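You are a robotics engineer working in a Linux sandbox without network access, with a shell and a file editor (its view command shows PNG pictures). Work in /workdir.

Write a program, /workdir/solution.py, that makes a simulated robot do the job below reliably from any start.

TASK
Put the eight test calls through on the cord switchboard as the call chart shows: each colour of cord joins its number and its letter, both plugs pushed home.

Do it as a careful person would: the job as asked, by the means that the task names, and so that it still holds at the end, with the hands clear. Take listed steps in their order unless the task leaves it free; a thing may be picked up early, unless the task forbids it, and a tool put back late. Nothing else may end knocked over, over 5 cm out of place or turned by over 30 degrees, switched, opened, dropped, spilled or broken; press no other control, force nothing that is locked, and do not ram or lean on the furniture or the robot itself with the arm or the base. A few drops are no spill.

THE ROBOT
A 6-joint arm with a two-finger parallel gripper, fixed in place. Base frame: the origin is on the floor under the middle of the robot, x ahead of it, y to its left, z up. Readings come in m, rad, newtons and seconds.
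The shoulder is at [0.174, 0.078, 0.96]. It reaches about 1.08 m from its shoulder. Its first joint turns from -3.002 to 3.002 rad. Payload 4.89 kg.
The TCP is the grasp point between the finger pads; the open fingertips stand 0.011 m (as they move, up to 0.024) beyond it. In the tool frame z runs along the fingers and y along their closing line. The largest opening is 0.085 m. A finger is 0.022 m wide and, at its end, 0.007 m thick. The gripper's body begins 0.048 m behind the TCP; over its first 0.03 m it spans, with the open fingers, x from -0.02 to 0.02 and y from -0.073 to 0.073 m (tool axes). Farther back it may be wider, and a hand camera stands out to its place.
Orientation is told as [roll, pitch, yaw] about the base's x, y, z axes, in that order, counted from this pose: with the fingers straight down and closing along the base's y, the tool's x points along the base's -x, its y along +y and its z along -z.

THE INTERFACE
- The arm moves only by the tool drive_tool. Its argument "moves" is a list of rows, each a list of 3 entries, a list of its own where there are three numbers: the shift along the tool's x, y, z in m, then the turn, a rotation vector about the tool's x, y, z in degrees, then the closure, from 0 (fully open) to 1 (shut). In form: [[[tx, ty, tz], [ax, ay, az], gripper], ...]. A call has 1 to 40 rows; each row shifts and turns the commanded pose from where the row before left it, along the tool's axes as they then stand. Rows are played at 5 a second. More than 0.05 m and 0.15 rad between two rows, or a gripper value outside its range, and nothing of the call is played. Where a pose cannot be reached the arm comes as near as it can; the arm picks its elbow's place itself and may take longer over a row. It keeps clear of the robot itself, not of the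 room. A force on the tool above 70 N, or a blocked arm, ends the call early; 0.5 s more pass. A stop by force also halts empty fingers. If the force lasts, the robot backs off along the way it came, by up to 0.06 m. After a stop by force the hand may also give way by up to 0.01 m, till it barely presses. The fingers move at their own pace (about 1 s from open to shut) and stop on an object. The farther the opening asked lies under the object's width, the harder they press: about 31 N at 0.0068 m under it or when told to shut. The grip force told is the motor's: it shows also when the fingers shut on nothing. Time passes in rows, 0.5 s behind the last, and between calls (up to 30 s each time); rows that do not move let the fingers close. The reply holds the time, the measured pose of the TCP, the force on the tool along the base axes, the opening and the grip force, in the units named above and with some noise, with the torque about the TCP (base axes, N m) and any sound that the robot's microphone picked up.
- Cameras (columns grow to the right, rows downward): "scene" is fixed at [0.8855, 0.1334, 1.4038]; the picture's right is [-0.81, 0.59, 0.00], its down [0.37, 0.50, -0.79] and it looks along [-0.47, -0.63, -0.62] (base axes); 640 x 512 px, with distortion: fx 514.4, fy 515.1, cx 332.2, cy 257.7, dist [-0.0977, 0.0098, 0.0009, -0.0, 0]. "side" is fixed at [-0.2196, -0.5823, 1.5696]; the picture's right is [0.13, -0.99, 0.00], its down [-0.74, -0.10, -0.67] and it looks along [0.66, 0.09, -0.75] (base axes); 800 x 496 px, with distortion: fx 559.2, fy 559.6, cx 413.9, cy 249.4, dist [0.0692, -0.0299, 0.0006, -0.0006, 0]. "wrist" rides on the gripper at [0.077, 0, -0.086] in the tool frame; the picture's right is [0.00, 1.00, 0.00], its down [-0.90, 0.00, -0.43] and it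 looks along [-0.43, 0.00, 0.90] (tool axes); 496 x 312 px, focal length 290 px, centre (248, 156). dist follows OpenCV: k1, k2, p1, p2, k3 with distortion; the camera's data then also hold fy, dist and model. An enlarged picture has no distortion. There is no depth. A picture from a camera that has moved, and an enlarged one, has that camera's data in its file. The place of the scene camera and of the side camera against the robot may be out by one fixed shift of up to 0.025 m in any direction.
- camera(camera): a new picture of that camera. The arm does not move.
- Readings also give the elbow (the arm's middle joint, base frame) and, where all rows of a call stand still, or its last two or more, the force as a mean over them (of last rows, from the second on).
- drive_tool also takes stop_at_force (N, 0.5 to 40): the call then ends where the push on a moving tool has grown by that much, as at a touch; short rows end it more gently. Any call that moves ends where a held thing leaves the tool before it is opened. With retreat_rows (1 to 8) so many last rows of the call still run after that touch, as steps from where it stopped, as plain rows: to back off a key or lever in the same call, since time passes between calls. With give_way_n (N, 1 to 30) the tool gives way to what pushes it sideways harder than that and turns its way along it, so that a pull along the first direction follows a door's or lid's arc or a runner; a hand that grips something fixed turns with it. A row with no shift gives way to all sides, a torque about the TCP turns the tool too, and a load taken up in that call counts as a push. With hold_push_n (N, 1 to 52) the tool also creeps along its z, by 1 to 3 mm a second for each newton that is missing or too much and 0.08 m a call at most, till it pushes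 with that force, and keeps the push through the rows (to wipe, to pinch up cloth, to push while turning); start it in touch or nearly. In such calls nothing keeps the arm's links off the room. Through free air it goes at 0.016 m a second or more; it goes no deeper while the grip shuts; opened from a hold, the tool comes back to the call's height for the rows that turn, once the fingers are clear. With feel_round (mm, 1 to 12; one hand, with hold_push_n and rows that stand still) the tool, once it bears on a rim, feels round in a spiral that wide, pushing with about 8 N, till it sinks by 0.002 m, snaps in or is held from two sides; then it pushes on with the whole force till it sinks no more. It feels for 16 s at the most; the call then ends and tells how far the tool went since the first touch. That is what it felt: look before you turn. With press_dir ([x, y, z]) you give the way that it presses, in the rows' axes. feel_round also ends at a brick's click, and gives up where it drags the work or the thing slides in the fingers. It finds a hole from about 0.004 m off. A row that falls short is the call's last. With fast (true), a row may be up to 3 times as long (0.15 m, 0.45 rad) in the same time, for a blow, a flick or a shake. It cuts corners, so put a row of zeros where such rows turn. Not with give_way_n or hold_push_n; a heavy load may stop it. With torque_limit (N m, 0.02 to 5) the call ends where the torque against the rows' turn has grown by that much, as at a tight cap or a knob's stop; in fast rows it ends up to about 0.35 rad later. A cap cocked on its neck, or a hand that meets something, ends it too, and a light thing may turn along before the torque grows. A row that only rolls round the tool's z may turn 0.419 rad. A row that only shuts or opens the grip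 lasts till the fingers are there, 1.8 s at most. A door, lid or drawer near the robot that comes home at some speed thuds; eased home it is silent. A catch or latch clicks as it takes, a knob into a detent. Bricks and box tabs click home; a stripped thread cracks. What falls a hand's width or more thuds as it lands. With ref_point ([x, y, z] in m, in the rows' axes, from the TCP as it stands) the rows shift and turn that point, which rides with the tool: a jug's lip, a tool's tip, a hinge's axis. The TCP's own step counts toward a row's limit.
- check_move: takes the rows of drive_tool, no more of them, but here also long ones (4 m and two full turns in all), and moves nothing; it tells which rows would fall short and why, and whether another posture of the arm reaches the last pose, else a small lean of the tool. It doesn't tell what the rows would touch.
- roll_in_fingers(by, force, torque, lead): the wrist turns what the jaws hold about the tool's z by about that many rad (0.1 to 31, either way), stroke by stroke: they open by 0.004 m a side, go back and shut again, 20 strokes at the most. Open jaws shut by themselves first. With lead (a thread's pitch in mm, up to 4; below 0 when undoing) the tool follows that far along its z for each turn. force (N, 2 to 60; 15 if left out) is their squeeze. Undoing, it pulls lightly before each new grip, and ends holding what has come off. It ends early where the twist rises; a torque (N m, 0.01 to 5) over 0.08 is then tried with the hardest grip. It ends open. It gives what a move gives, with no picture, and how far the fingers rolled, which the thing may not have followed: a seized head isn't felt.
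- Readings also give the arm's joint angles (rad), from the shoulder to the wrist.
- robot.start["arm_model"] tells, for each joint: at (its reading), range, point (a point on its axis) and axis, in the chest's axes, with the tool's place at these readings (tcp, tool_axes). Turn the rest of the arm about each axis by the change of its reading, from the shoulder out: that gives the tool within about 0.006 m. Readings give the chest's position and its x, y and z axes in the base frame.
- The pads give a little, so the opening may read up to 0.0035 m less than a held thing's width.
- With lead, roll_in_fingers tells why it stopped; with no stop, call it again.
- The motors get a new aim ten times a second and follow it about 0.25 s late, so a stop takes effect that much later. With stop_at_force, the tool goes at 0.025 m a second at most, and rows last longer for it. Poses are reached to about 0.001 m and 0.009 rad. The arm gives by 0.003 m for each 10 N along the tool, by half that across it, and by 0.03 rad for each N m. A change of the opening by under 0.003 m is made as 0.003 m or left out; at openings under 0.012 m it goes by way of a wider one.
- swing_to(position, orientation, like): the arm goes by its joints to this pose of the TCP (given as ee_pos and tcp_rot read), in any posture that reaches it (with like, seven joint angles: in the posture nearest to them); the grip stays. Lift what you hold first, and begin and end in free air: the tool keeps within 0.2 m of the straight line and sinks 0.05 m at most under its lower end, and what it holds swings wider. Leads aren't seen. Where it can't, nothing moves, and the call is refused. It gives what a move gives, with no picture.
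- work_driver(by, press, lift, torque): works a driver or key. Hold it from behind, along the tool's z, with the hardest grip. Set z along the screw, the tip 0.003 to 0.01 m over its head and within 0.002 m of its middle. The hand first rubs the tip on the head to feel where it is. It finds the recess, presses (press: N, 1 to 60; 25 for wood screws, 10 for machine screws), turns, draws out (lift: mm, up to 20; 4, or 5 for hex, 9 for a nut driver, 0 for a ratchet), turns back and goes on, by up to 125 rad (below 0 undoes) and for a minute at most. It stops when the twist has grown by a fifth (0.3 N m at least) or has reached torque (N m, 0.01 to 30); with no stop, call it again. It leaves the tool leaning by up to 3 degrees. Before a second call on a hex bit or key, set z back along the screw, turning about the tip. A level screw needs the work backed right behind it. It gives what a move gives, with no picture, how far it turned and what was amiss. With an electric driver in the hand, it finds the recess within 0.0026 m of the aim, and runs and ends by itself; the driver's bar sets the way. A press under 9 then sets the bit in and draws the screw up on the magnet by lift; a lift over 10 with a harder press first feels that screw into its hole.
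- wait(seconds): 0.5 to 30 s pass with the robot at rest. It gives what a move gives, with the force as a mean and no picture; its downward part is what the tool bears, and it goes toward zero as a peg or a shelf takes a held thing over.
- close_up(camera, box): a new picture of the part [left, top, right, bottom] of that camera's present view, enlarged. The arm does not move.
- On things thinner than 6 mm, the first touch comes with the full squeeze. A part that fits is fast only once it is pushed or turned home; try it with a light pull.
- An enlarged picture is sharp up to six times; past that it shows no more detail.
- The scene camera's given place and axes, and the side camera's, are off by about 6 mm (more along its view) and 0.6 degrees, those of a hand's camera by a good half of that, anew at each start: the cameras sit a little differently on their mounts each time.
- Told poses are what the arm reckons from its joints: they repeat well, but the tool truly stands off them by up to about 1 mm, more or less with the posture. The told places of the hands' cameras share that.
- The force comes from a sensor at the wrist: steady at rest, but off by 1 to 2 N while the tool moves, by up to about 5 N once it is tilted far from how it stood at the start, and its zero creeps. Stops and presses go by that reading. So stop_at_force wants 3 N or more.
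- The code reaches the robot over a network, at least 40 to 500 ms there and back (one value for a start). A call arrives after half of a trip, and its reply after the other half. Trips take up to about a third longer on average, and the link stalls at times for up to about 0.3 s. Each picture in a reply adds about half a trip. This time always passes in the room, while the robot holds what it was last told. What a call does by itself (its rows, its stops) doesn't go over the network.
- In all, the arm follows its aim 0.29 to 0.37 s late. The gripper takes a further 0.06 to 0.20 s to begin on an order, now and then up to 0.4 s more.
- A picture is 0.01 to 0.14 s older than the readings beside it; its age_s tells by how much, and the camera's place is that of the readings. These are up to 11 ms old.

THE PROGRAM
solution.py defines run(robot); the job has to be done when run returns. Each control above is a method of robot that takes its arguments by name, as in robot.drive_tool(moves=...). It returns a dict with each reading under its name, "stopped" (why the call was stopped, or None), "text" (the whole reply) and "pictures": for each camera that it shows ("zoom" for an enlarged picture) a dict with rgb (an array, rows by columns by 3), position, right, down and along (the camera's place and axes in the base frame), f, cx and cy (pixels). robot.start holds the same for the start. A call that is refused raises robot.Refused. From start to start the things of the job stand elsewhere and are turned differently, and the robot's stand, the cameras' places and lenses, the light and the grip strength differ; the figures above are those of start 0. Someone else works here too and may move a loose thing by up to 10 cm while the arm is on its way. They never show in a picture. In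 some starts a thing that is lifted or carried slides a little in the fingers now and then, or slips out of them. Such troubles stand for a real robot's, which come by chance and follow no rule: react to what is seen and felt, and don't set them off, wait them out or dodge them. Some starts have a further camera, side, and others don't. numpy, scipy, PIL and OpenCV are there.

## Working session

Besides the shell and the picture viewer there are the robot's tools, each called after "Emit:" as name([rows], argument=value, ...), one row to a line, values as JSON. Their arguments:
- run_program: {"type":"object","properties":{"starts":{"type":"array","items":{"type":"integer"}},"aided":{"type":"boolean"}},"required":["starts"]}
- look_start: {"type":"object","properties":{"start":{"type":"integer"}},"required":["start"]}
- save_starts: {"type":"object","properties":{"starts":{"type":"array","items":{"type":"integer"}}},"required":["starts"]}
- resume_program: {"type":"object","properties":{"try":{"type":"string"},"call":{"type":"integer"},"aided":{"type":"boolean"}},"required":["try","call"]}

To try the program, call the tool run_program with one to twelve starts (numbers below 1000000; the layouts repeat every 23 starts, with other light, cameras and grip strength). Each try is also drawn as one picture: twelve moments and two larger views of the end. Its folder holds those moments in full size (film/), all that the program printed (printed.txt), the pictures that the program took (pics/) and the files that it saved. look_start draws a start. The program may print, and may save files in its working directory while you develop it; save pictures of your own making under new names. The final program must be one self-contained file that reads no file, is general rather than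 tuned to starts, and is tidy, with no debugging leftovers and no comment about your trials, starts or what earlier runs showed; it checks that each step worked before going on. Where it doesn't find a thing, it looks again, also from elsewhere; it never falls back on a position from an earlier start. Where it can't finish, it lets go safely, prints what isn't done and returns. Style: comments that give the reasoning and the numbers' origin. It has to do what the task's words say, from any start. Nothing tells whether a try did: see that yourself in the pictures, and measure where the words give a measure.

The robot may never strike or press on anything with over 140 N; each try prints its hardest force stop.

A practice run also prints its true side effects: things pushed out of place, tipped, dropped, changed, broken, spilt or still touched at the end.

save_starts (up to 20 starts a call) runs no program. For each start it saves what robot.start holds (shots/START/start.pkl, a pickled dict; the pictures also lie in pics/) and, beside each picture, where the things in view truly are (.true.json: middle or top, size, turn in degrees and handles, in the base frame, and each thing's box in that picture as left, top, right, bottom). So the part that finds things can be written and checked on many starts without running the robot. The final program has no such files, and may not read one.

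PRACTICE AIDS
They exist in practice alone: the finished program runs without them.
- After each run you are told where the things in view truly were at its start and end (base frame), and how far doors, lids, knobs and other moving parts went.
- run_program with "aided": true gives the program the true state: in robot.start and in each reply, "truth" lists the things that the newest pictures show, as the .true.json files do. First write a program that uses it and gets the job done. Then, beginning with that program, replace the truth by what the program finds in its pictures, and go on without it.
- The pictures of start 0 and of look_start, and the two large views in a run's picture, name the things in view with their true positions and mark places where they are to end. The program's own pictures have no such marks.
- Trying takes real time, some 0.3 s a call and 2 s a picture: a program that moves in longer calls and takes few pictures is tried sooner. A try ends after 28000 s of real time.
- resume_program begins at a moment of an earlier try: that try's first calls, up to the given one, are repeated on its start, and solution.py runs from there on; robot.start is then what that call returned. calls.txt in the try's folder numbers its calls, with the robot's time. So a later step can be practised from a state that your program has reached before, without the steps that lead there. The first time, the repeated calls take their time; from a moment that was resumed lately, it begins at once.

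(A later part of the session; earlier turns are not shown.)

Emit:
run_program(starts=[1,3,4,5,6,9,11,12,16,18,19,21], aided=true)

```text
start 1: the program ran to its end; ended at 36 s after 27 calls; force stops 0; side effects: none; picture: runs/011_start1/film.png
truly, at the start (base frame, m): red patch cord middle [0.234, -0.806, 0.743]; red patch plug middle [0.316, -0.713, 0.747], turned -52.0 degrees; red patch plug middle [0.343, -0.747, 0.747], turned 129.0 degrees; blue patch cord middle [0.855, -0.327, 0.743]; blue patch plug middle [0.748, -0.389, 0.747], turned 131.0 degrees; blue patch plug middle [0.776, -0.423, 0.747], turned 131.0 degrees; yellow patch cord middle [0.387, -0.902, 0.743]; yellow patch plug middle [0.458, -0.8, 0.747], turned 135.0 degrees; yellow patch plug middle [0.489, -0.832, 0.747], turned -45.0 degrees; green patch cord middle [0.745, -0.176, 0.743]; green patch plug middle [0.64, -0.243, 0.747], turned -48.0 degrees; green patch plug middle [0.67, -0.275, 0.747], turned 133.0 degrees; white patch cord middle [0.95, -0.453, 0.743]; white patch plug middle [0.832, -0.491, 0.747], turned -62.0 degrees; white patch plug middle [0.853, -0.53, 0.747], turned 118.0 degrees; orange patch cord middle [0.3, -0.858, 0.743]
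truly, at the end (base frame, m): red patch cord middle [0.234, -0.806, 0.743]; red patch plug middle [0.316, -0.713, 0.747], turned -52.0 degrees; red patch plug middle [0.343, -0.747, 0.747], turned 129.0 degrees; blue patch cord middle [0.855, -0.327, 0.743]; blue patch plug middle [0.748, -0.389, 0.747], turned 131.0 degrees; blue patch plug middle [0.776, -0.423, 0.747], turned 131.0 degrees; yellow patch cord middle [0.387, -0.902, 0.743]; yellow patch plug middle [0.458, -0.8, 0.747], turned 135.0 degrees; yellow patch plug middle [0.489, -0.832, 0.747], turned -45.0 degrees; green patch cord middle [0.745, -0.176, 0.743]; green patch plug middle [0.64, -0.243, 0.747], turned -48.0 degrees; green patch plug middle [0.67, -0.275, 0.747], turned 133.0 degrees; white patch cord middle [0.95, -0.453, 0.743]; white patch plug middle [0.832, -0.491, 0.747], turned -62.0 degrees; white patch plug middle [0.853, -0.53, 0.747], turned 118.0 degrees; orange patch cord middle [0.3, -0.858, 0.743]
board [ 0.5268 -0.5411  0.8001  0.7957] [-0.0026 -0.004   0.0002  0.0079  0.0009  0.0012] 8.094892949280458e-05
True
True
True
True
True
True

start 3: the program ran to its end; ended at 48 s after 27 calls; force stops 0; side effects: none; picture: runs/011_start3/film.png
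truly, at the start (base frame, m): red patch cord middle [0.126, -0.798, 0.743]; red patch plug middle [0.197, -0.697, 0.747], turned -46.0 degrees; red patch plug middle [0.228, -0.728, 0.747], turned 135.0 degrees; blue patch cord middle [0.696, -0.312, 0.744]; blue patch plug middle [0.6, -0.386, 0.747], turned 136.0 degrees; blue patch plug middle [0.628, -0.417, 0.747], turned 141.0 degrees; yellow patch cord middle [0.231, -0.931, 0.743]; yellow patch plug middle [0.31, -0.835, 0.747], turned 131.0 degrees; yellow patch plug middle [0.338, -0.869, 0.747], turned -50.0 degrees; green patch cord middle [0.516, -0.311, 0.743]; green patch plug middle [0.411, -0.38, 0.747], turned -48.0 degrees; green patch plug middle [0.443, -0.409, 0.747], turned -48.0 degrees; white patch cord middle [0.755, -0.323, 0.743]; white patch plug middle [0.688, -0.427, 0.747], turned 155.0 degrees; white patch plug middle [0.728, -0.444, 0.747], turned 158.0 degrees; orange patch cord middle [0.163, -0.848, 0.743]
truly, at the end (base frame, m): red patch cord middle [0.126, -0.798, 0.743]; red patch plug middle [0.197, -0.697, 0.747], turned -46.0 degrees; red patch plug middle [0.228, -0.728, 0.747], turned 135.0 degrees; blue patch cord middle [0.696, -0.312, 0.744]; blue patch plug middle [0.6, -0.386, 0.747], turned 136.0 degrees; blue patch plug middle [0.628, -0.417, 0.747], turned 141.0 degrees; yellow patch cord middle [0.231, -0.931, 0.743]; yellow patch plug middle [0.31, -0.835, 0.747], turned 131.0 degrees; yellow patch plug middle [0.338, -0.869, 0.747], turned -50.0 degrees; green patch cord middle [0.516, -0.311, 0.743]; green patch plug middle [0.411, -0.38, 0.747], turned -48.0 degrees; green patch plug middle [0.443, -0.409, 0.747], turned -48.0 degrees; white patch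 cord middle [0.755, -0.323, 0.743]; white patch plug middle [0.688, -0.427, 0.747], turned 155.0 degrees; white patch plug middle [0.728, -0.444, 0.747], turned 158.0 degrees; orange patch cord middle [0.163, -0.848, 0.743]
board [ 0.446  -0.5746  0.8008  0.7553] [ 0.0003 -0.0037 -0.0032 -0.0014 -0.0063  0.002 ] 0.00012579767246136047
True
True
True
True
True
True

start 4: the program ran to its end; ended at 36 s after 27 calls; force stops 0; side effects: none; picture: runs/011_start4/film.png
truly, at the start (base frame, m): red patch cord middle [0.175, -0.71, 0.744]; red patch plug middle [0.217, -0.593, 0.747], turned -29.0 degrees; red patch plug middle [0.254, -0.615, 0.747], turned -35.0 degrees; blue patch cord middle [0.751, -0.227, 0.743]; blue patch plug middle [0.647, -0.293, 0.747], turned 133.0 degrees; blue patch plug middle [0.677, -0.325, 0.747], turned 133.0 degrees; yellow patch cord middle [0.343, -0.692, 0.743]; yellow patch plug middle [0.43, -0.601, 0.747], turned 110.0 degrees; yellow patch plug middle [0.445, -0.642, 0.747], turned -70.0 degrees; green patch cord middle [0.627, -0.077, 0.745]; green patch plug middle [0.528, -0.151, 0.747], turned 136.0 degrees; green patch plug middle [0.546, -0.167, 0.747], turned 130.0 degrees; white patch cord middle [0.813, -0.261, 0.743]; white patch plug middle [0.714, -0.335, 0.747], turned -44.0 degrees; white patch plug middle [0.745, -0.365, 0.747], turned 137.0 degrees; orange patch cord middle [0.21, -0.717, 0.745]
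truly, at the end (base frame, m): red patch cord middle [0.175, -0.71, 0.744]; red patch plug middle [0.217, -0.593, 0.747], turned -29.0 degrees; red patch plug middle [0.254, -0.615, 0.747], turned -35.0 degrees; blue patch cord middle [0.751, -0.227, 0.743]; blue patch plug middle [0.647, -0.293, 0.747], turned 133.0 degrees; blue patch plug middle [0.677, -0.325, 0.747], turned 133.0 degrees; yellow patch cord middle [0.343, -0.692, 0.743]; yellow patch plug middle [0.43, -0.601, 0.747], turned 110.0 degrees; yellow patch plug middle [0.445, -0.642, 0.747], turned -70.0 degrees; green patch cord middle [0.627, -0.077, 0.745]; green patch plug middle [0.528, -0.151, 0.747], turned 136.0 degrees; green patch plug middle [0.546, -0.167, 0.747], turned 130.0 degrees; white patch cord middle [0.813, -0.261, 0.743]; white patch plug middle [0.714, -0.335, 0.747], turned -44.0 degrees; white patch plug middle [0.745, -0.365, 0.747], turned 137.0 degrees; orange patch cord middle [0.21, -0.717, 0.745]
board [ 0.4147 -0.4215  0.8002  0.6571] [ 0.0007  0.0012 -0.0063  0.0028  0.0054 -0.0027] 0.00011017424737082786
True
True
True
True
True
True

start 5: the program ran to its end; ended at 36 s after 27 calls; force stops 0; side effects: none; picture: runs/011_start5/film.png
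truly, at the start (base frame, m): red patch cord middle [0.194, -0.784, 0.743]; red patch plug middle [0.266, -0.684, 0.747], turned -46.0 degrees; red patch plug middle [0.296, -0.715, 0.747], turned 134.0 degrees; blue patch cord middle [0.76, -0.457, 0.746]; blue patch plug middle [0.647, -0.504, 0.747], turned 121.0 degrees; blue patch plug middle [0.67, -0.542, 0.747], turned -59.0 degrees; yellow patch cord middle [0.268, -0.918, 0.743]; yellow patch plug middle [0.358, -0.834, 0.747], turned 123.0 degrees; yellow patch plug middle [0.382, -0.87, 0.747], turned -57.0 degrees; green patch cord middle [0.671, -0.184, 0.743]; green patch plug middle [0.572, -0.259, 0.747], turned -43.0 degrees; green patch plug middle [0.604, -0.288, 0.747], turned 137.0 degrees; white patch cord middle [0.838, -0.371, 0.743]; white patch plug middle [0.739, -0.446, 0.747], turned -42.0 degrees; white patch plug middle [0.772, -0.476, 0.747], turned 138.0 degrees; orange patch cord middle [0.344, -0.807, 0.743]
truly, at the end (base frame, m): red patch cord middle [0.194, -0.784, 0.743]; red patch plug middle [0.266, -0.684, 0.747], turned -46.0 degrees; red patch plug middle [0.296, -0.715, 0.747], turned 134.0 degrees; blue patch cord middle [0.76, -0.457, 0.746]; blue patch plug middle [0.647, -0.504, 0.747], turned 121.0 degrees; blue patch plug middle [0.67, -0.542, 0.747], turned -59.0 degrees; yellow patch cord middle [0.268, -0.918, 0.743]; yellow patch plug middle [0.358, -0.834, 0.747], turned 123.0 degrees; yellow patch plug middle [0.382, -0.87, 0.747], turned -57.0 degrees; green patch cord middle [0.671, -0.184, 0.743]; green patch plug middle [0.572, -0.259, 0.747], turned -43.0 degrees; green patch plug middle [0.604, -0.288, 0.747], turned 137.0 degrees; white patch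 cord middle [0.838, -0.371, 0.743]; white patch plug middle [0.739, -0.446, 0.747], turned -42.0 degrees; white patch plug middle [0.772, -0.476, 0.747], turned 138.0 degrees; orange patch cord middle [0.344, -0.807, 0.743]
board [ 0.4578 -0.5389  0.8002  0.7988] [-0.0017  0.0035 -0.0057  0.0022 -0.0076  0.004 ] 6.876744128619965e-05
True
True
True
True
True
True

start 6: the program ran to its end; ended at 32 s after 27 calls; force stops 0; side effects: none; picture: runs/011_start6/film.png
truly, at the start (base frame, m): red patch cord middle [0.13, -0.77, 0.743]; red patch plug middle [0.206, -0.672, 0.747], turned -48.0 degrees; red patch plug middle [0.235, -0.705, 0.747], turned 133.0 degrees; blue patch cord middle [0.708, -0.32, 0.743]; blue patch plug middle [0.61, -0.396, 0.747], turned 139.0 degrees; blue patch plug middle [0.643, -0.425, 0.747], turned 139.0 degrees; yellow patch cord middle [0.256, -0.915, 0.745]; yellow patch plug middle [0.364, -0.852, 0.747], turned 114.0 degrees; yellow patch plug middle [0.377, -0.894, 0.748], turned 146.0 degrees; green patch cord middle [0.605, -0.206, 0.743]; green patch plug middle [0.501, -0.274, 0.747], turned -47.0 degrees; green patch plug middle [0.531, -0.306, 0.747], turned 134.0 degrees; white patch cord middle [0.769, -0.348, 0.743]; white patch plug middle [0.691, -0.444, 0.747], turned -29.0 degrees; white patch plug middle [0.729, -0.465, 0.747], turned 151.0 degrees; orange patch cord middle [0.286, -0.898, 0.743]
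truly, at the end (base frame, m): red patch cord middle [0.13, -0.77, 0.743]; red patch plug middle [0.206, -0.672, 0.747], turned -48.0 degrees; red patch plug middle [0.235, -0.705, 0.747], turned 133.0 degrees; blue patch cord middle [0.708, -0.32, 0.743]; blue patch plug middle [0.61, -0.396, 0.747], turned 139.0 degrees; blue patch plug middle [0.643, -0.425, 0.747], turned 139.0 degrees; yellow patch cord middle [0.256, -0.915, 0.745]; yellow patch plug middle [0.364, -0.852, 0.747], turned 114.0 degrees; yellow patch plug middle [0.377, -0.894, 0.748], turned 146.0 degrees; green patch cord middle [0.605, -0.206, 0.743]; green patch plug middle [0.501, -0.274, 0.747], turned -47.0 degrees; green patch plug middle [0.531, -0.306, 0.747], turned 134.0 degrees; white patch cord middle [0.769, -0.348, 0.743]; white patch plug middle [0.691, -0.444, 0.747], turned -29.0 degrees; white patch plug middle [0.729, -0.465, 0.747], turned 151.0 degrees; orange patch cord middle [0.286, -0.898, 0.743]
board [ 0.4104 -0.5357  0.8001  0.8319] [-0.0001  0.0035  0.005  -0.0038 -0.0025 -0.    ] 0.00015466428220373358
True
True
True
True
True
True

start 9: the program ran to its end; ended at 36 s after 27 calls; force stops 0; side effects: none; picture: runs/011_start9/film.png
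truly, at the start (base frame, m): red patch cord middle [0.133, -0.784, 0.743]; red patch plug middle [0.2, -0.68, 0.747], turned -44.0 degrees; red patch plug middle [0.232, -0.711, 0.747], turned 137.0 degrees; blue patch cord middle [0.71, -0.31, 0.743]; blue patch plug middle [0.615, -0.391, 0.747], turned 141.0 degrees; blue patch plug middle [0.649, -0.419, 0.747], turned 141.0 degrees; yellow patch cord middle [0.246, -0.931, 0.743]; yellow patch plug middle [0.316, -0.829, 0.747], turned 136.0 degrees; yellow patch plug middle [0.347, -0.859, 0.747], turned -45.0 degrees; green patch cord middle [0.567, -0.199, 0.743]; green patch plug middle [0.469, -0.275, 0.747], turned -42.0 degrees; green patch plug middle [0.502, -0.305, 0.747], turned 138.0 degrees; white patch cord middle [0.772, -0.497, 0.743]; white patch plug middle [0.695, -0.595, 0.747], turned -29.0 degrees; white patch plug middle [0.734, -0.616, 0.747], turned 152.0 degrees; orange patch cord middle [0.208, -0.858, 0.743]
truly, at the end (base frame, m): red patch cord middle [0.133, -0.784, 0.743]; red patch plug middle [0.2, -0.68, 0.747], turned -44.0 degrees; red patch plug middle [0.232, -0.711, 0.747], turned 137.0 degrees; blue patch cord middle [0.71, -0.31, 0.743]; blue patch plug middle [0.615, -0.391, 0.747], turned 141.0 degrees; blue patch plug middle [0.649, -0.419, 0.747], turned 141.0 degrees; yellow patch cord middle [0.246, -0.931, 0.743]; yellow patch plug middle [0.316, -0.829, 0.747], turned 136.0 degrees; yellow patch plug middle [0.347, -0.859, 0.747], turned -45.0 degrees; green patch cord middle [0.567, -0.199, 0.743]; green patch plug middle [0.469, -0.275, 0.747], turned -42.0 degrees; green patch plug middle [0.502, -0.305, 0.747], turned 138.0 degrees; white patch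 cord middle [0.772, -0.497, 0.743]; white patch plug middle [0.695, -0.595, 0.747], turned -29.0 degrees; white patch plug middle [0.734, -0.616, 0.747], turned 152.0 degrees; orange patch cord middle [0.208, -0.858, 0.743]
board [ 0.4143 -0.5565  0.8003  0.6696] [-0.0019  0.0019 -0.0006 -0.0047  0.0019 -0.0051] 7.823424823465298e-05
True
True
True
True
True
True

start 11: the program ran to its end; ended at 42 s after 27 calls; force stops 0; side effects: none; picture: runs/011_start11/film.png
truly, at the start (base frame, m): red patch cord middle [0.27, -0.739, 0.743]; red patch plug middle [0.33, -0.631, 0.747], turned -40.0 degrees; red patch plug middle [0.364, -0.659, 0.747], turned 141.0 degrees; blue patch cord middle [0.813, -0.377, 0.743]; blue patch plug middle [0.703, -0.434, 0.747], turned 128.0 degrees; blue patch plug middle [0.73, -0.469, 0.747], turned 128.0 degrees; yellow patch cord middle [0.48, -0.811, 0.743]; yellow patch plug middle [0.519, -0.693, 0.747], turned 152.0 degrees; yellow patch plug middle [0.558, -0.714, 0.747], turned -28.0 degrees; green patch cord middle [0.742, -0.14, 0.743]; green patch plug middle [0.637, -0.205, 0.747], turned -49.0 degrees; green patch plug middle [0.666, -0.238, 0.747], turned 132.0 degrees; white patch cord middle [0.961, -0.334, 0.743]; white patch plug middle [0.838, -0.345, 0.747], turned -76.0 degrees; white patch plug middle [0.85, -0.39, 0.747], turned -72.0 degrees; orange patch cord middle [0.315, -0.812, 0.743]
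truly, at the end (base frame, m): red patch cord middle [0.27, -0.739, 0.743]; red patch plug middle [0.33, -0.631, 0.747], turned -40.0 degrees; red patch plug middle [0.364, -0.659, 0.747], turned 141.0 degrees; blue patch cord middle [0.813, -0.377, 0.743]; blue patch plug middle [0.703, -0.434, 0.747], turned 128.0 degrees; blue patch plug middle [0.73, -0.469, 0.747], turned 128.0 degrees; yellow patch cord middle [0.48, -0.811, 0.743]; yellow patch plug middle [0.519, -0.693, 0.747], turned 152.0 degrees; yellow patch plug middle [0.558, -0.714, 0.747], turned -28.0 degrees; green patch cord middle [0.742, -0.14, 0.743]; green patch plug middle [0.637, -0.205, 0.747], turned -49.0 degrees; green patch plug middle [0.666, -0.238, 0.747], turned 132.0 degrees; white patch cord middle [0.961, -0.334, 0.743]; white patch plug middle [0.838, -0.345, 0.747], turned -76.0 degrees; white patch plug middle [0.85, -0.39, 0.747], turned -72.0 degrees; orange patch cord middle [0.315, -0.812, 0.743]
board [ 0.5294 -0.4505  0.7996  0.7723] [-0.0023  0.0019 -0.0042 -0.0014 -0.0028 -0.0102] 0.00024125519857745527
True
True
True
True
True
True

start 12: the program ran to its end; ended at 33 s after 27 calls; force stops 0; side effects: none; picture: runs/011_start12/film.png
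truly, at the start (base frame, m): red patch cord middle [0.131, -0.786, 0.743]; red patch plug middle [0.201, -0.684, 0.747], turned -46.0 degrees; red patch plug middle [0.232, -0.716, 0.747], turned 136.0 degrees; blue patch cord middle [0.709, -0.316, 0.743]; blue patch plug middle [0.606, -0.385, 0.747], turned 134.0 degrees; blue patch plug middle [0.637, -0.417, 0.747], turned 135.0 degrees; yellow patch cord middle [0.305, -0.9, 0.743]; yellow patch plug middle [0.418, -0.849, 0.747], turned 104.0 degrees; yellow patch plug middle [0.429, -0.892, 0.747], turned -76.0 degrees; green patch cord middle [0.53, -0.31, 0.743]; green patch plug middle [0.425, -0.349, 0.747], turned -77.0 degrees; green patch plug middle [0.435, -0.392, 0.747], turned 103.0 degrees; white patch cord middle [0.77, -0.382, 0.743]; white patch plug middle [0.666, -0.45, 0.747], turned -47.0 degrees; white patch plug middle [0.696, -0.482, 0.747], turned 134.0 degrees; orange patch cord middle [0.176, -0.89, 0.743]
truly, at the end (base frame, m): red patch cord middle [0.131, -0.786, 0.743]; red patch plug middle [0.201, -0.684, 0.747], turned -46.0 degrees; red patch plug middle [0.232, -0.716, 0.747], turned 136.0 degrees; blue patch cord middle [0.709, -0.316, 0.743]; blue patch plug middle [0.606, -0.385, 0.747], turned 134.0 degrees; blue patch plug middle [0.637, -0.417, 0.747], turned 135.0 degrees; yellow patch cord middle [0.305, -0.9, 0.743]; yellow patch plug middle [0.418, -0.849, 0.747], turned 104.0 degrees; yellow patch plug middle [0.429, -0.892, 0.747], turned -76.0 degrees; green patch cord middle [0.53, -0.31, 0.743]; green patch plug middle [0.425, -0.349, 0.747], turned -77.0 degrees; green patch plug middle [0.435, -0.392, 0.747], turned 103.0 degrees; white patch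 cord middle [0.77, -0.382, 0.743]; white patch plug middle [0.666, -0.45, 0.747], turned -47.0 degrees; white patch plug middle [0.696, -0.482, 0.747], turned 134.0 degrees; orange patch cord middle [0.176, -0.89, 0.743]
board [ 0.4292 -0.5739  0.8     0.7929] [-0.002   0.0021 -0.0008  0.0002  0.0007  0.0016] 0.0001092689914303589
True
True
True
True
True
True

start 16: the program ran to its end; ended at 35 s after 27 calls; force stops 0; side effects: none; picture: runs/011_start16/film.png
truly, at the start (base frame, m): red patch cord middle [0.245, -0.861, 0.748]; red patch plug middle [0.307, -0.757, 0.747], turned 153.0 degrees; red patch plug middle [0.334, -0.783, 0.747], turned 128.0 degrees; blue patch cord middle [0.846, -0.34, 0.743]; blue patch plug middle [0.744, -0.41, 0.747], turned 135.0 degrees; blue patch plug middle [0.775, -0.441, 0.747], turned 135.0 degrees; yellow patch cord middle [0.416, -0.861, 0.743]; yellow patch plug middle [0.494, -0.765, 0.747], turned 132.0 degrees; yellow patch plug middle [0.522, -0.798, 0.747], turned -49.0 degrees; green patch cord middle [0.708, -0.253, 0.743]; green patch plug middle [0.601, -0.314, 0.747], turned -51.0 degrees; green patch plug middle [0.629, -0.348, 0.747], turned 130.0 degrees; white patch cord middle [0.902, -0.513, 0.743]; white patch plug middle [0.804, -0.588, 0.747], turned -43.0 degrees; white patch plug middle [0.836, -0.618, 0.747], turned 138.0 degrees; orange patch cord middle [0.265, -0.899, 0.743]
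truly, at the end (base frame, m): red patch cord middle [0.245, -0.861, 0.748]; red patch plug middle [0.307, -0.757, 0.747], turned 153.0 degrees; red patch plug middle [0.334, -0.783, 0.747], turned 128.0 degrees; blue patch cord middle [0.846, -0.34, 0.743]; blue patch plug middle [0.744, -0.41, 0.747], turned 135.0 degrees; blue patch plug middle [0.775, -0.441, 0.747], turned 135.0 degrees; yellow patch cord middle [0.416, -0.861, 0.743]; yellow patch plug middle [0.494, -0.765, 0.747], turned 132.0 degrees; yellow patch plug middle [0.522, -0.798, 0.747], turned -49.0 degrees; green patch cord middle [0.708, -0.253, 0.743]; green patch plug middle [0.601, -0.314, 0.747], turned -51.0 degrees; green patch plug middle [0.629, -0.348, 0.747], turned 130.0 degrees; white patch cord middle [0.902, -0.513, 0.743]; white patch plug middle [0.804, -0.588, 0.747], turned -43.0 degrees; white patch plug middle [0.836, -0.618, 0.747], turned 138.0 degrees; orange patch cord middle [0.265, -0.899, 0.743]
board [ 0.4948 -0.5692  0.7994  0.5714] [ 0.0006 -0.0011 -0.0032  0.0084  0.0077  0.0026] 0.00016179847967469563
True
True
True
True
True
True

start 18: the program ran to its end; ended at 32 s after 27 calls; force stops 0; side effects: none; picture: runs/011_start18/film.png
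truly, at the start (base frame, m): red patch cord middle [0.254, -0.819, 0.743]; red patch plug middle [0.315, -0.712, 0.747], turned -40.0 degrees; red patch plug middle [0.349, -0.74, 0.747], turned 140.0 degrees; blue patch cord middle [0.852, -0.318, 0.743]; blue patch plug middle [0.752, -0.392, 0.747], turned 137.0 degrees; blue patch plug middle [0.784, -0.422, 0.747], turned 138.0 degrees; yellow patch cord middle [0.396, -0.875, 0.743]; yellow patch plug middle [0.477, -0.78, 0.747], turned 130.0 degrees; yellow patch plug middle [0.505, -0.814, 0.747], turned -51.0 degrees; green patch cord middle [0.741, -0.164, 0.743]; green patch plug middle [0.649, -0.247, 0.747], turned -38.0 degrees; green patch plug middle [0.684, -0.274, 0.747], turned 142.0 degrees; white patch cord middle [0.921, -0.46, 0.743]; white patch plug middle [0.812, -0.519, 0.747], turned -52.0 degrees; white patch plug middle [0.84, -0.553, 0.747], turned 129.0 degrees; orange patch cord middle [0.326, -0.858, 0.743]
truly, at the end (base frame, m): red patch cord middle [0.254, -0.819, 0.743]; red patch plug middle [0.315, -0.712, 0.747], turned -40.0 degrees; red patch plug middle [0.349, -0.74, 0.747], turned 140.0 degrees; blue patch cord middle [0.852, -0.318, 0.743]; blue patch plug middle [0.752, -0.392, 0.747], turned 137.0 degrees; blue patch plug middle [0.784, -0.422, 0.747], turned 138.0 degrees; yellow patch cord middle [0.396, -0.875, 0.743]; yellow patch plug middle [0.477, -0.78, 0.747], turned 130.0 degrees; yellow patch plug middle [0.505, -0.814, 0.747], turned -51.0 degrees; green patch cord middle [0.741, -0.164, 0.743]; green patch plug middle [0.649, -0.247, 0.747], turned -38.0 degrees; green patch plug middle [0.684, -0.274, 0.747], turned 142.0 degrees; white patch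 cord middle [0.921, -0.46, 0.743]; white patch plug middle [0.812, -0.519, 0.747], turned -52.0 degrees; white patch plug middle [0.84, -0.553, 0.747], turned 129.0 degrees; orange patch cord middle [0.326, -0.858, 0.743]
board [ 0.5423 -0.5571  0.7996  0.7266] [-0.0007 -0.0016 -0.0026 -0.0071 -0.0097 -0.0006] 0.00031644063050264025
True
True
True
True
True
True

start 19: the program ran to its end; ended at 31 s after 27 calls; force stops 0; side effects: none; picture: runs/011_start19/film.png
truly, at the start (base frame, m): red patch cord middle [0.193, -0.723, 0.743]; red patch plug middle [0.261, -0.62, 0.747], turned -44.0 degrees; red patch plug middle [0.293, -0.65, 0.747], turned 136.0 degrees; blue patch cord middle [0.779, -0.258, 0.743]; blue patch plug middle [0.675, -0.325, 0.747], turned 133.0 degrees; blue patch plug middle [0.705, -0.357, 0.747], turned 134.0 degrees; yellow patch cord middle [0.294, -0.865, 0.743]; yellow patch plug middle [0.362, -0.761, 0.747], turned -46.0 degrees; yellow patch plug middle [0.393, -0.792, 0.747], turned -44.0 degrees; green patch cord middle [0.591, -0.186, 0.743]; green patch plug middle [0.493, -0.262, 0.747], turned -43.0 degrees; green patch plug middle [0.526, -0.292, 0.747], turned 138.0 degrees; white patch cord middle [0.878, -0.355, 0.743]; white patch plug middle [0.759, -0.39, 0.747], turned -64.0 degrees; white patch plug middle [0.779, -0.429, 0.747], turned 117.0 degrees; orange patch cord middle [0.248, -0.827, 0.743]
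truly, at the end (base frame, m): red patch cord middle [0.193, -0.723, 0.743]; red patch plug middle [0.261, -0.62, 0.747], turned -44.0 degrees; red patch plug middle [0.293, -0.65, 0.747], turned 136.0 degrees; blue patch cord middle [0.779, -0.258, 0.743]; blue patch plug middle [0.675, -0.325, 0.747], turned 133.0 degrees; blue patch plug middle [0.705, -0.357, 0.747], turned 134.0 degrees; yellow patch cord middle [0.294, -0.865, 0.743]; yellow patch plug middle [0.362, -0.761, 0.747], turned -46.0 degrees; yellow patch plug middle [0.393, -0.792, 0.747], turned -44.0 degrees; green patch cord middle [0.591, -0.186, 0.743]; green patch plug middle [0.493, -0.262, 0.747], turned -43.0 degrees; green patch plug middle [0.526, -0.292, 0.747], turned 138.0 degrees; white patch cord middle [0.878, -0.355, 0.743]; white patch plug middle [0.759, -0.39, 0.747], turned -64.0 degrees; white patch plug middle [0.779, -0.429, 0.747], turned 117.0 degrees; orange patch cord middle [0.248, -0.827, 0.743]
board [ 0.5057 -0.5139  0.8003  0.7512] [-0.0023  0.0017  0.0006 -0.0021 -0.0006 -0.0035] 7.624668322749558e-05
True
True
True
True
True
True

start 21: the program ran to its end; ended at 33 s after 27 calls; force stops 0; side effects: none; picture: runs/011_start21/film.png
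truly, at the start (base frame, m): red patch cord middle [0.158, -0.844, 0.743]; red patch plug middle [0.218, -0.736, 0.747], turned -40.0 degrees; red patch plug middle [0.252, -0.764, 0.747], turned 141.0 degrees; blue patch cord middle [0.738, -0.365, 0.743]; blue patch plug middle [0.636, -0.436, 0.747], turned 135.0 degrees; blue patch plug middle [0.667, -0.467, 0.747], turned 135.0 degrees; yellow patch cord middle [0.245, -0.942, 0.743]; yellow patch plug middle [0.333, -0.855, 0.747], turned 125.0 degrees; yellow patch plug middle [0.358, -0.891, 0.747], turned -56.0 degrees; green patch cord middle [0.602, -0.224, 0.743]; green patch plug middle [0.516, -0.313, 0.747], turned -34.0 degrees; green patch plug middle [0.552, -0.337, 0.747], turned 146.0 degrees; white patch cord middle [0.819, -0.443, 0.743]; white patch plug middle [0.706, -0.494, 0.747], turned -56.0 degrees; white patch plug middle [0.731, -0.53, 0.747], turned 125.0 degrees; orange patch cord middle [0.42, -0.897, 0.743]
truly, at the end (base frame, m): red patch cord middle [0.158, -0.844, 0.743]; red patch plug middle [0.218, -0.736, 0.747], turned -40.0 degrees; red patch plug middle [0.252, -0.764, 0.747], turned 141.0 degrees; blue patch cord middle [0.738, -0.365, 0.743]; blue patch plug middle [0.636, -0.436, 0.747], turned 135.0 degrees; blue patch plug middle [0.667, -0.467, 0.747], turned 135.0 degrees; yellow patch cord middle [0.245, -0.942, 0.743]; yellow patch plug middle [0.333, -0.855, 0.747], turned 125.0 degrees; yellow patch plug middle [0.358, -0.891, 0.747], turned -56.0 degrees; green patch cord middle [0.602, -0.224, 0.743]; green patch plug middle [0.516, -0.313, 0.747], turned -34.0 degrees; green patch plug middle [0.552, -0.337, 0.747], turned 146.0 degrees; white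 patch cord middle [0.819, -0.443, 0.743]; white patch plug middle [0.706, -0.494, 0.747], turned -56.0 degrees; white patch plug middle [0.731, -0.53, 0.747], turned 125.0 degrees; orange patch cord middle [0.42, -0.897, 0.743]
board [ 0.4368 -0.579   0.8003  0.7305] [-0.0041  0.0002  0.0043  0.0006 -0.0014  0.0058] 0.00015748490443331356
True
True
True
True
True
True
```

```bash
cd /workdir; ls; ls dev dev/src runs; cat dev/build.sh; cat dev/src/a_head.py dev/src/b_board.py
```

```text
dev
pics
runs
shots
solution.py
start0
dev:
build.sh
devutil.py
exp1.py
exp2.py
exp3.py
exp4.py
exp5.py
expcommon.py
geo.py
lib.py
m0.png
m1.png
m2.png
m4.png
montage.py
src
t1.py
t2.py
t3.py
t4.py

dev/src:
a_head.py
b_board.py
c_arm.py

runs:
003_start0
004_start0
005_start0
005_start4
006_start0
007_start0
008_start0
009_start0
010_start0
010_start10
011_start1
011_start11
011_start12
011_start16
011_start18
011_start19
011_start21
011_start3
011_start4
011_start5
011_start6
011_start9
#!/bin/bash
# usage: build.sh files...
cd /workdir/dev
cat src/[a-y]_*.py > lib.py
cat lib.py "$@" > ../solution.py
python3 -m py_compile ../solution.py; rm -rf ../__pycache__
import cv2
import numpy as np
from scipy.optimize import least_squares, linear_sum_assignment
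from scipy.spatial.transform import Rotation

UP = np.array([0.0, 0.0, 1.0])
TOOL_AT_ZERO = np.diag([-1.0, 1.0, -1.0])   # the tool's axes at roll = pitch = yaw = 0

PITCH = 0.040
ROW_GAP = 0.070
RING_R = 0.0086
BOARD_HALF = np.array([0.171, 0.073])
BOARD_HEIGHT = 0.060
JACKS = "12345678ABCDEFGH"


def unit(v):
    return v / np.linalg.norm(v, axis=-1, keepdims=True)


def level(yaw):
    """The level unit vector with this heading."""
    return np.array([np.cos(yaw), np.sin(yaw), 0.0])


def heading(v):
    return float(np.arctan2(v[1], v[0]))


def wrap(angle):
    return (angle + np.pi) % (2 * np.pi) - np.pi


def turn(rotvec):
    return Rotation.from_rotvec(rotvec).as_matrix()


def hand_axes(yaw, tilt):
    """Tool axes with a level closing line: x heads for yaw, z tips that way by tilt."""
    ahead = level(yaw)
    z = ahead * np.sin(tilt) - UP * np.cos(tilt)
    x = ahead * np.cos(tilt) + UP * np.sin(tilt)
    return np.column_stack([x, np.cross(z, x), z])


class View:
    """A picture with its camera."""

    def __init__(self, picture):
        self.rgb = np.asarray(picture["rgb"], np.float32)
        self.position = np.array(picture["position"], float)
        axes = np.column_stack([picture[k] for k in ("right", "down", "along")])
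        self.axes = Rotation.from_matrix(axes).as_matrix()
        self.told = (self.position, self.axes)
        self.focal = np.array([picture["f"], picture.get("fy", picture["f"])], float)
        self.centre = np.array([picture["cx"], picture["cy"]], float) - 0.5
        self.dist = picture.get("dist")
        self.size = np.array(self.rgb.shape[1::-1])

    def remount(self, error):
        """Correct the told pose by a shift and a turn in the camera's own axes."""
        position, axes = self.told
        self.position = position + axes @ error[:3]
        self.axes = axes @ turn(error[3:])
        return self

    def pixels(self, points):
        seen = (points - self.position) @ self.axes
        depth = np.maximum(seen[..., 2], 1e-3)
        x, y = seen[..., 0] / depth, seen[..., 1] / depth
        if self.dist is not None:
            k1, k2, p1, p2, k3 = self.dist
            r2 = np.minimum(x * x + y * y, 1.5)   # the polynomial folds back far outside the picture
            gain = 1 + r2 * (k1 + r2 * (k2 + r2 * k3))
            x, y = (x * gain + 2 * p1 * x * y + p2 * (r2 + 2 * x * x),
                    y * gain + p1 * (r2 + 2 * y * y) + 2 * p2 * x * y)
        return np.stack([x, y], -1) * self.focal + self.centre

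    def rays(self, pixels):
        flat = (np.asarray(pixels, float).reshape(-1, 2) - self.centre) / self.focal
        if self.dist is not None:
            flat = cv2.undistortPoints(flat[:, None], np.eye(3), np.array(self.dist, float))[:, 0]
        return unit(np.column_stack([flat, np.ones(len(flat))]) @ self.axes.T)

    def on_level(self, pixels, height):
        rays = self.rays(pixels)
        return self.position + rays * ((height - self.position[2]) / rays[:, 2:])

    def inside(self, pixels, margin=0):
        return np.all((pixels >= margin) & (pixels <= self.size - 1 - margin), axis=-1)

    def sample(self, pixels, image=None):
        """Colours (or values of image) at a two-dimensional array of pixel places."""
        image = self.rgb if image is None else image
        pixels = np.clip(pixels, -5000, 5000).astype(np.float32)
        return cv2.remap(image, pixels[..., 0], pixels[..., 1], cv2.INTER_LINEAR,
                         borderMode=cv2.BORDER_REPLICATE)


def plane_grid(centre, right, down, half, step):
    """Points of a plane, as an array of rows and columns."""
    across = np.arange(-half[0], half[0] + step / 2, step)
    along = np.arange(-half[1], half[1] + step / 2, step)
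    return centre + across[None, :, None] * right + along[:, None, None] * down


class Board:
    """The switchboard: x runs from jack 8 to jack 1, y from the numbers to the letters."""

    def __init__(self, x, y, top, yaw):
        self.pose = np.array([x, y, top, yaw], float)
        self.centre, self.top, self.yaw = self.pose[:3], top, yaw
        self.table = top - BOARD_HEIGHT
        self.axes = turn(UP * yaw)
        index = np.arange(16)
        flat = np.column_stack([(3.5 - index % 8) * PITCH, (index // 8 - 0.5) * ROW_GAP, 0 * index])
        self.jacks = self.centre + flat @ self.axes.T

    def jack(self, name):
        return self.jacks[JACKS.index(name)]

    def local(self, points):
        return (points - self.centre) @ self.axes


def brassiness(rgb):
    """How yellow a pixel is, whatever its brightness."""
    return (0.5 * (rgb[..., 0] + rgb[..., 1]) - rgb[..., 2]) / (rgb.mean(-1) + 25)


def find_board(view, top, centre, half):
    step = 0.002
    grid = plane_grid(np.append(centre[:2], top), level(0), level(np.pi / 2), (half, half), step)
    pixels = view.pixels(grid)
    rgb = view.sample(pixels)
    signal = brassiness(rgb) + 0.5 * np.log(rgb.mean(-1) + 25)
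    blob = cv2.GaussianBlur(signal, (0, 0), 2.5) - cv2.GaussianBlur(signal, (0, 0), 6)
    yellow = brassiness(rgb)
    yellow = cv2.GaussianBlur(yellow, (0, 0), 2.5) - cv2.GaussianBlur(yellow, (0, 0), 6)
    peak = (yellow == cv2.dilate(yellow, np.ones((9, 9)))) & (yellow > 0.03) & view.inside(pixels, 3)
    spots = grid[peak][np.argsort(-yellow[peak])[:150]]
    best = (0, None)
    gaps = np.linalg.norm(spots[:, None] - spots, axis=-1)
    for a, b in zip(*np.nonzero(abs(gaps - 3 * PITCH) < 0.008)):
        yaw = heading(spots[b] - spots[a])
        if (spots[a] @ level(yaw + np.pi / 2)) > 0:
            continue
        model = Board(0, 0, 0, yaw).jacks
        scale = gaps[a, b] / (3 * PITCH)
        for anchor in (3, 4, 5, 6, 7, 11, 12, 13, 14, 15):
            placed = spots[a] + (model - model[anchor]) * scale
            miss = np.linalg.norm(placed[:, None] - spots, axis=-1).min(1)
            score = np.clip(1.5 - miss / 0.004, 0, 1).sum()
            if score > best[0]:
                best = (score, Board(*placed.mean(0), yaw))
    return best


def ring_centre(view, guess, search):
    """The pixel of a jack's middle, from the outer edge of its brass ring, or None."""
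    step = 0.00025
    if not view.inside(view.pixels(guess), 2):
        return None
    half = RING_R + 0.003 + search
    grid = plane_grid(guess, level(0), level(np.pi / 2), (half, half), 2 * step)
    radius = np.hypot(*np.mgrid[-21:22, -21:22]) * 2 * step
    ring = ((radius > 0.55 * RING_R) & (radius < RING_R)).astype(np.float32)
    match = cv2.matchTemplate(brassiness(view.sample(view.pixels(grid))), ring, cv2.TM_CCOEFF_NORMED)
    _, quality, _, (col, row) = cv2.minMaxLoc(match)
    if quality < 0.5:
        return None
    centre = grid[row + 21, col + 21]
    angles = np.linspace(0, 2 * np.pi, 48, endpoint=False)
    spokes = np.column_stack([np.cos(angles), np.sin(angles), 0 * angles])
    radii = RING_R + np.arange(-8, 9) * step
    for _ in range(2):
        pixels = view.pixels(centre + spokes[:, None] * radii[:, None])
        light = view.sample(pixels)[..., :2].mean(-1)
        fall = np.maximum(light[:, :-1] - light[:, 1:], 0) ** 2
        edge = fall @ (radii[:-1] + step / 2) / (fall.sum(1) + 1e-9)
        good = view.inside(pixels).all(1) & (light[:, :6].max(1) > 1.25 * light[:, -6:].min(1) + 5)
        design = np.column_stack([spokes[:, :2], np.ones(len(spokes))])
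        for limit in (0.0008, 0.0004, 0.0003):
            if good.sum() < 32:
                return None
            fit = np.linalg.lstsq(design[good], edge[good], rcond=None)[0]
            good &= abs(design @ fit - edge) < limit
        centre = centre + np.append(fit[:2], 0)
    return view.pixels(centre) if abs(fit[2] - RING_R) < 0.001 else None


def see_rings(view, board, search):
    found = [(k, ring_centre(view, jack, search)) for k, jack in enumerate(board.jacks)]
    found = [(k, pixel) for k, pixel in found if pixel is not None]
    return view, np.array([k for k, _ in found], int), np.array([p for _, p in found]).reshape(-1, 2)


def fit_board(sightings, board, mount, free_mount=True):
    """The board's pose and the wrist camera's mounting error that explain the rings best."""
    spread = np.array([0.004] * 3 + [0.006] * 3) * (1 if free_mount else 1e-3)

    def misses(guess):
        jacks = Board(*guess[:4]).jacks
        parts = [(guess[4:] - mount) / spread * 0.3]
        for view, index, pixels in sightings:
            view.remount(guess[4:])
            metres = np.linalg.norm(jacks[index] - view.position, axis=1) / view.focal[0]
            parts.append(((view.pixels(jacks[index]) - pixels) * metres[:, None]).ravel() / 0.0003)
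        return np.concatenate(parts)

    fit = least_squares(misses, np.append(board.pose, mount), loss="soft_l1", x_scale=0.001)
    error = 0.0003 * np.sqrt(np.mean(misses(fit.x)[6:] ** 2))
    return Board(*fit.x[:4]), fit.x[4:], error
```

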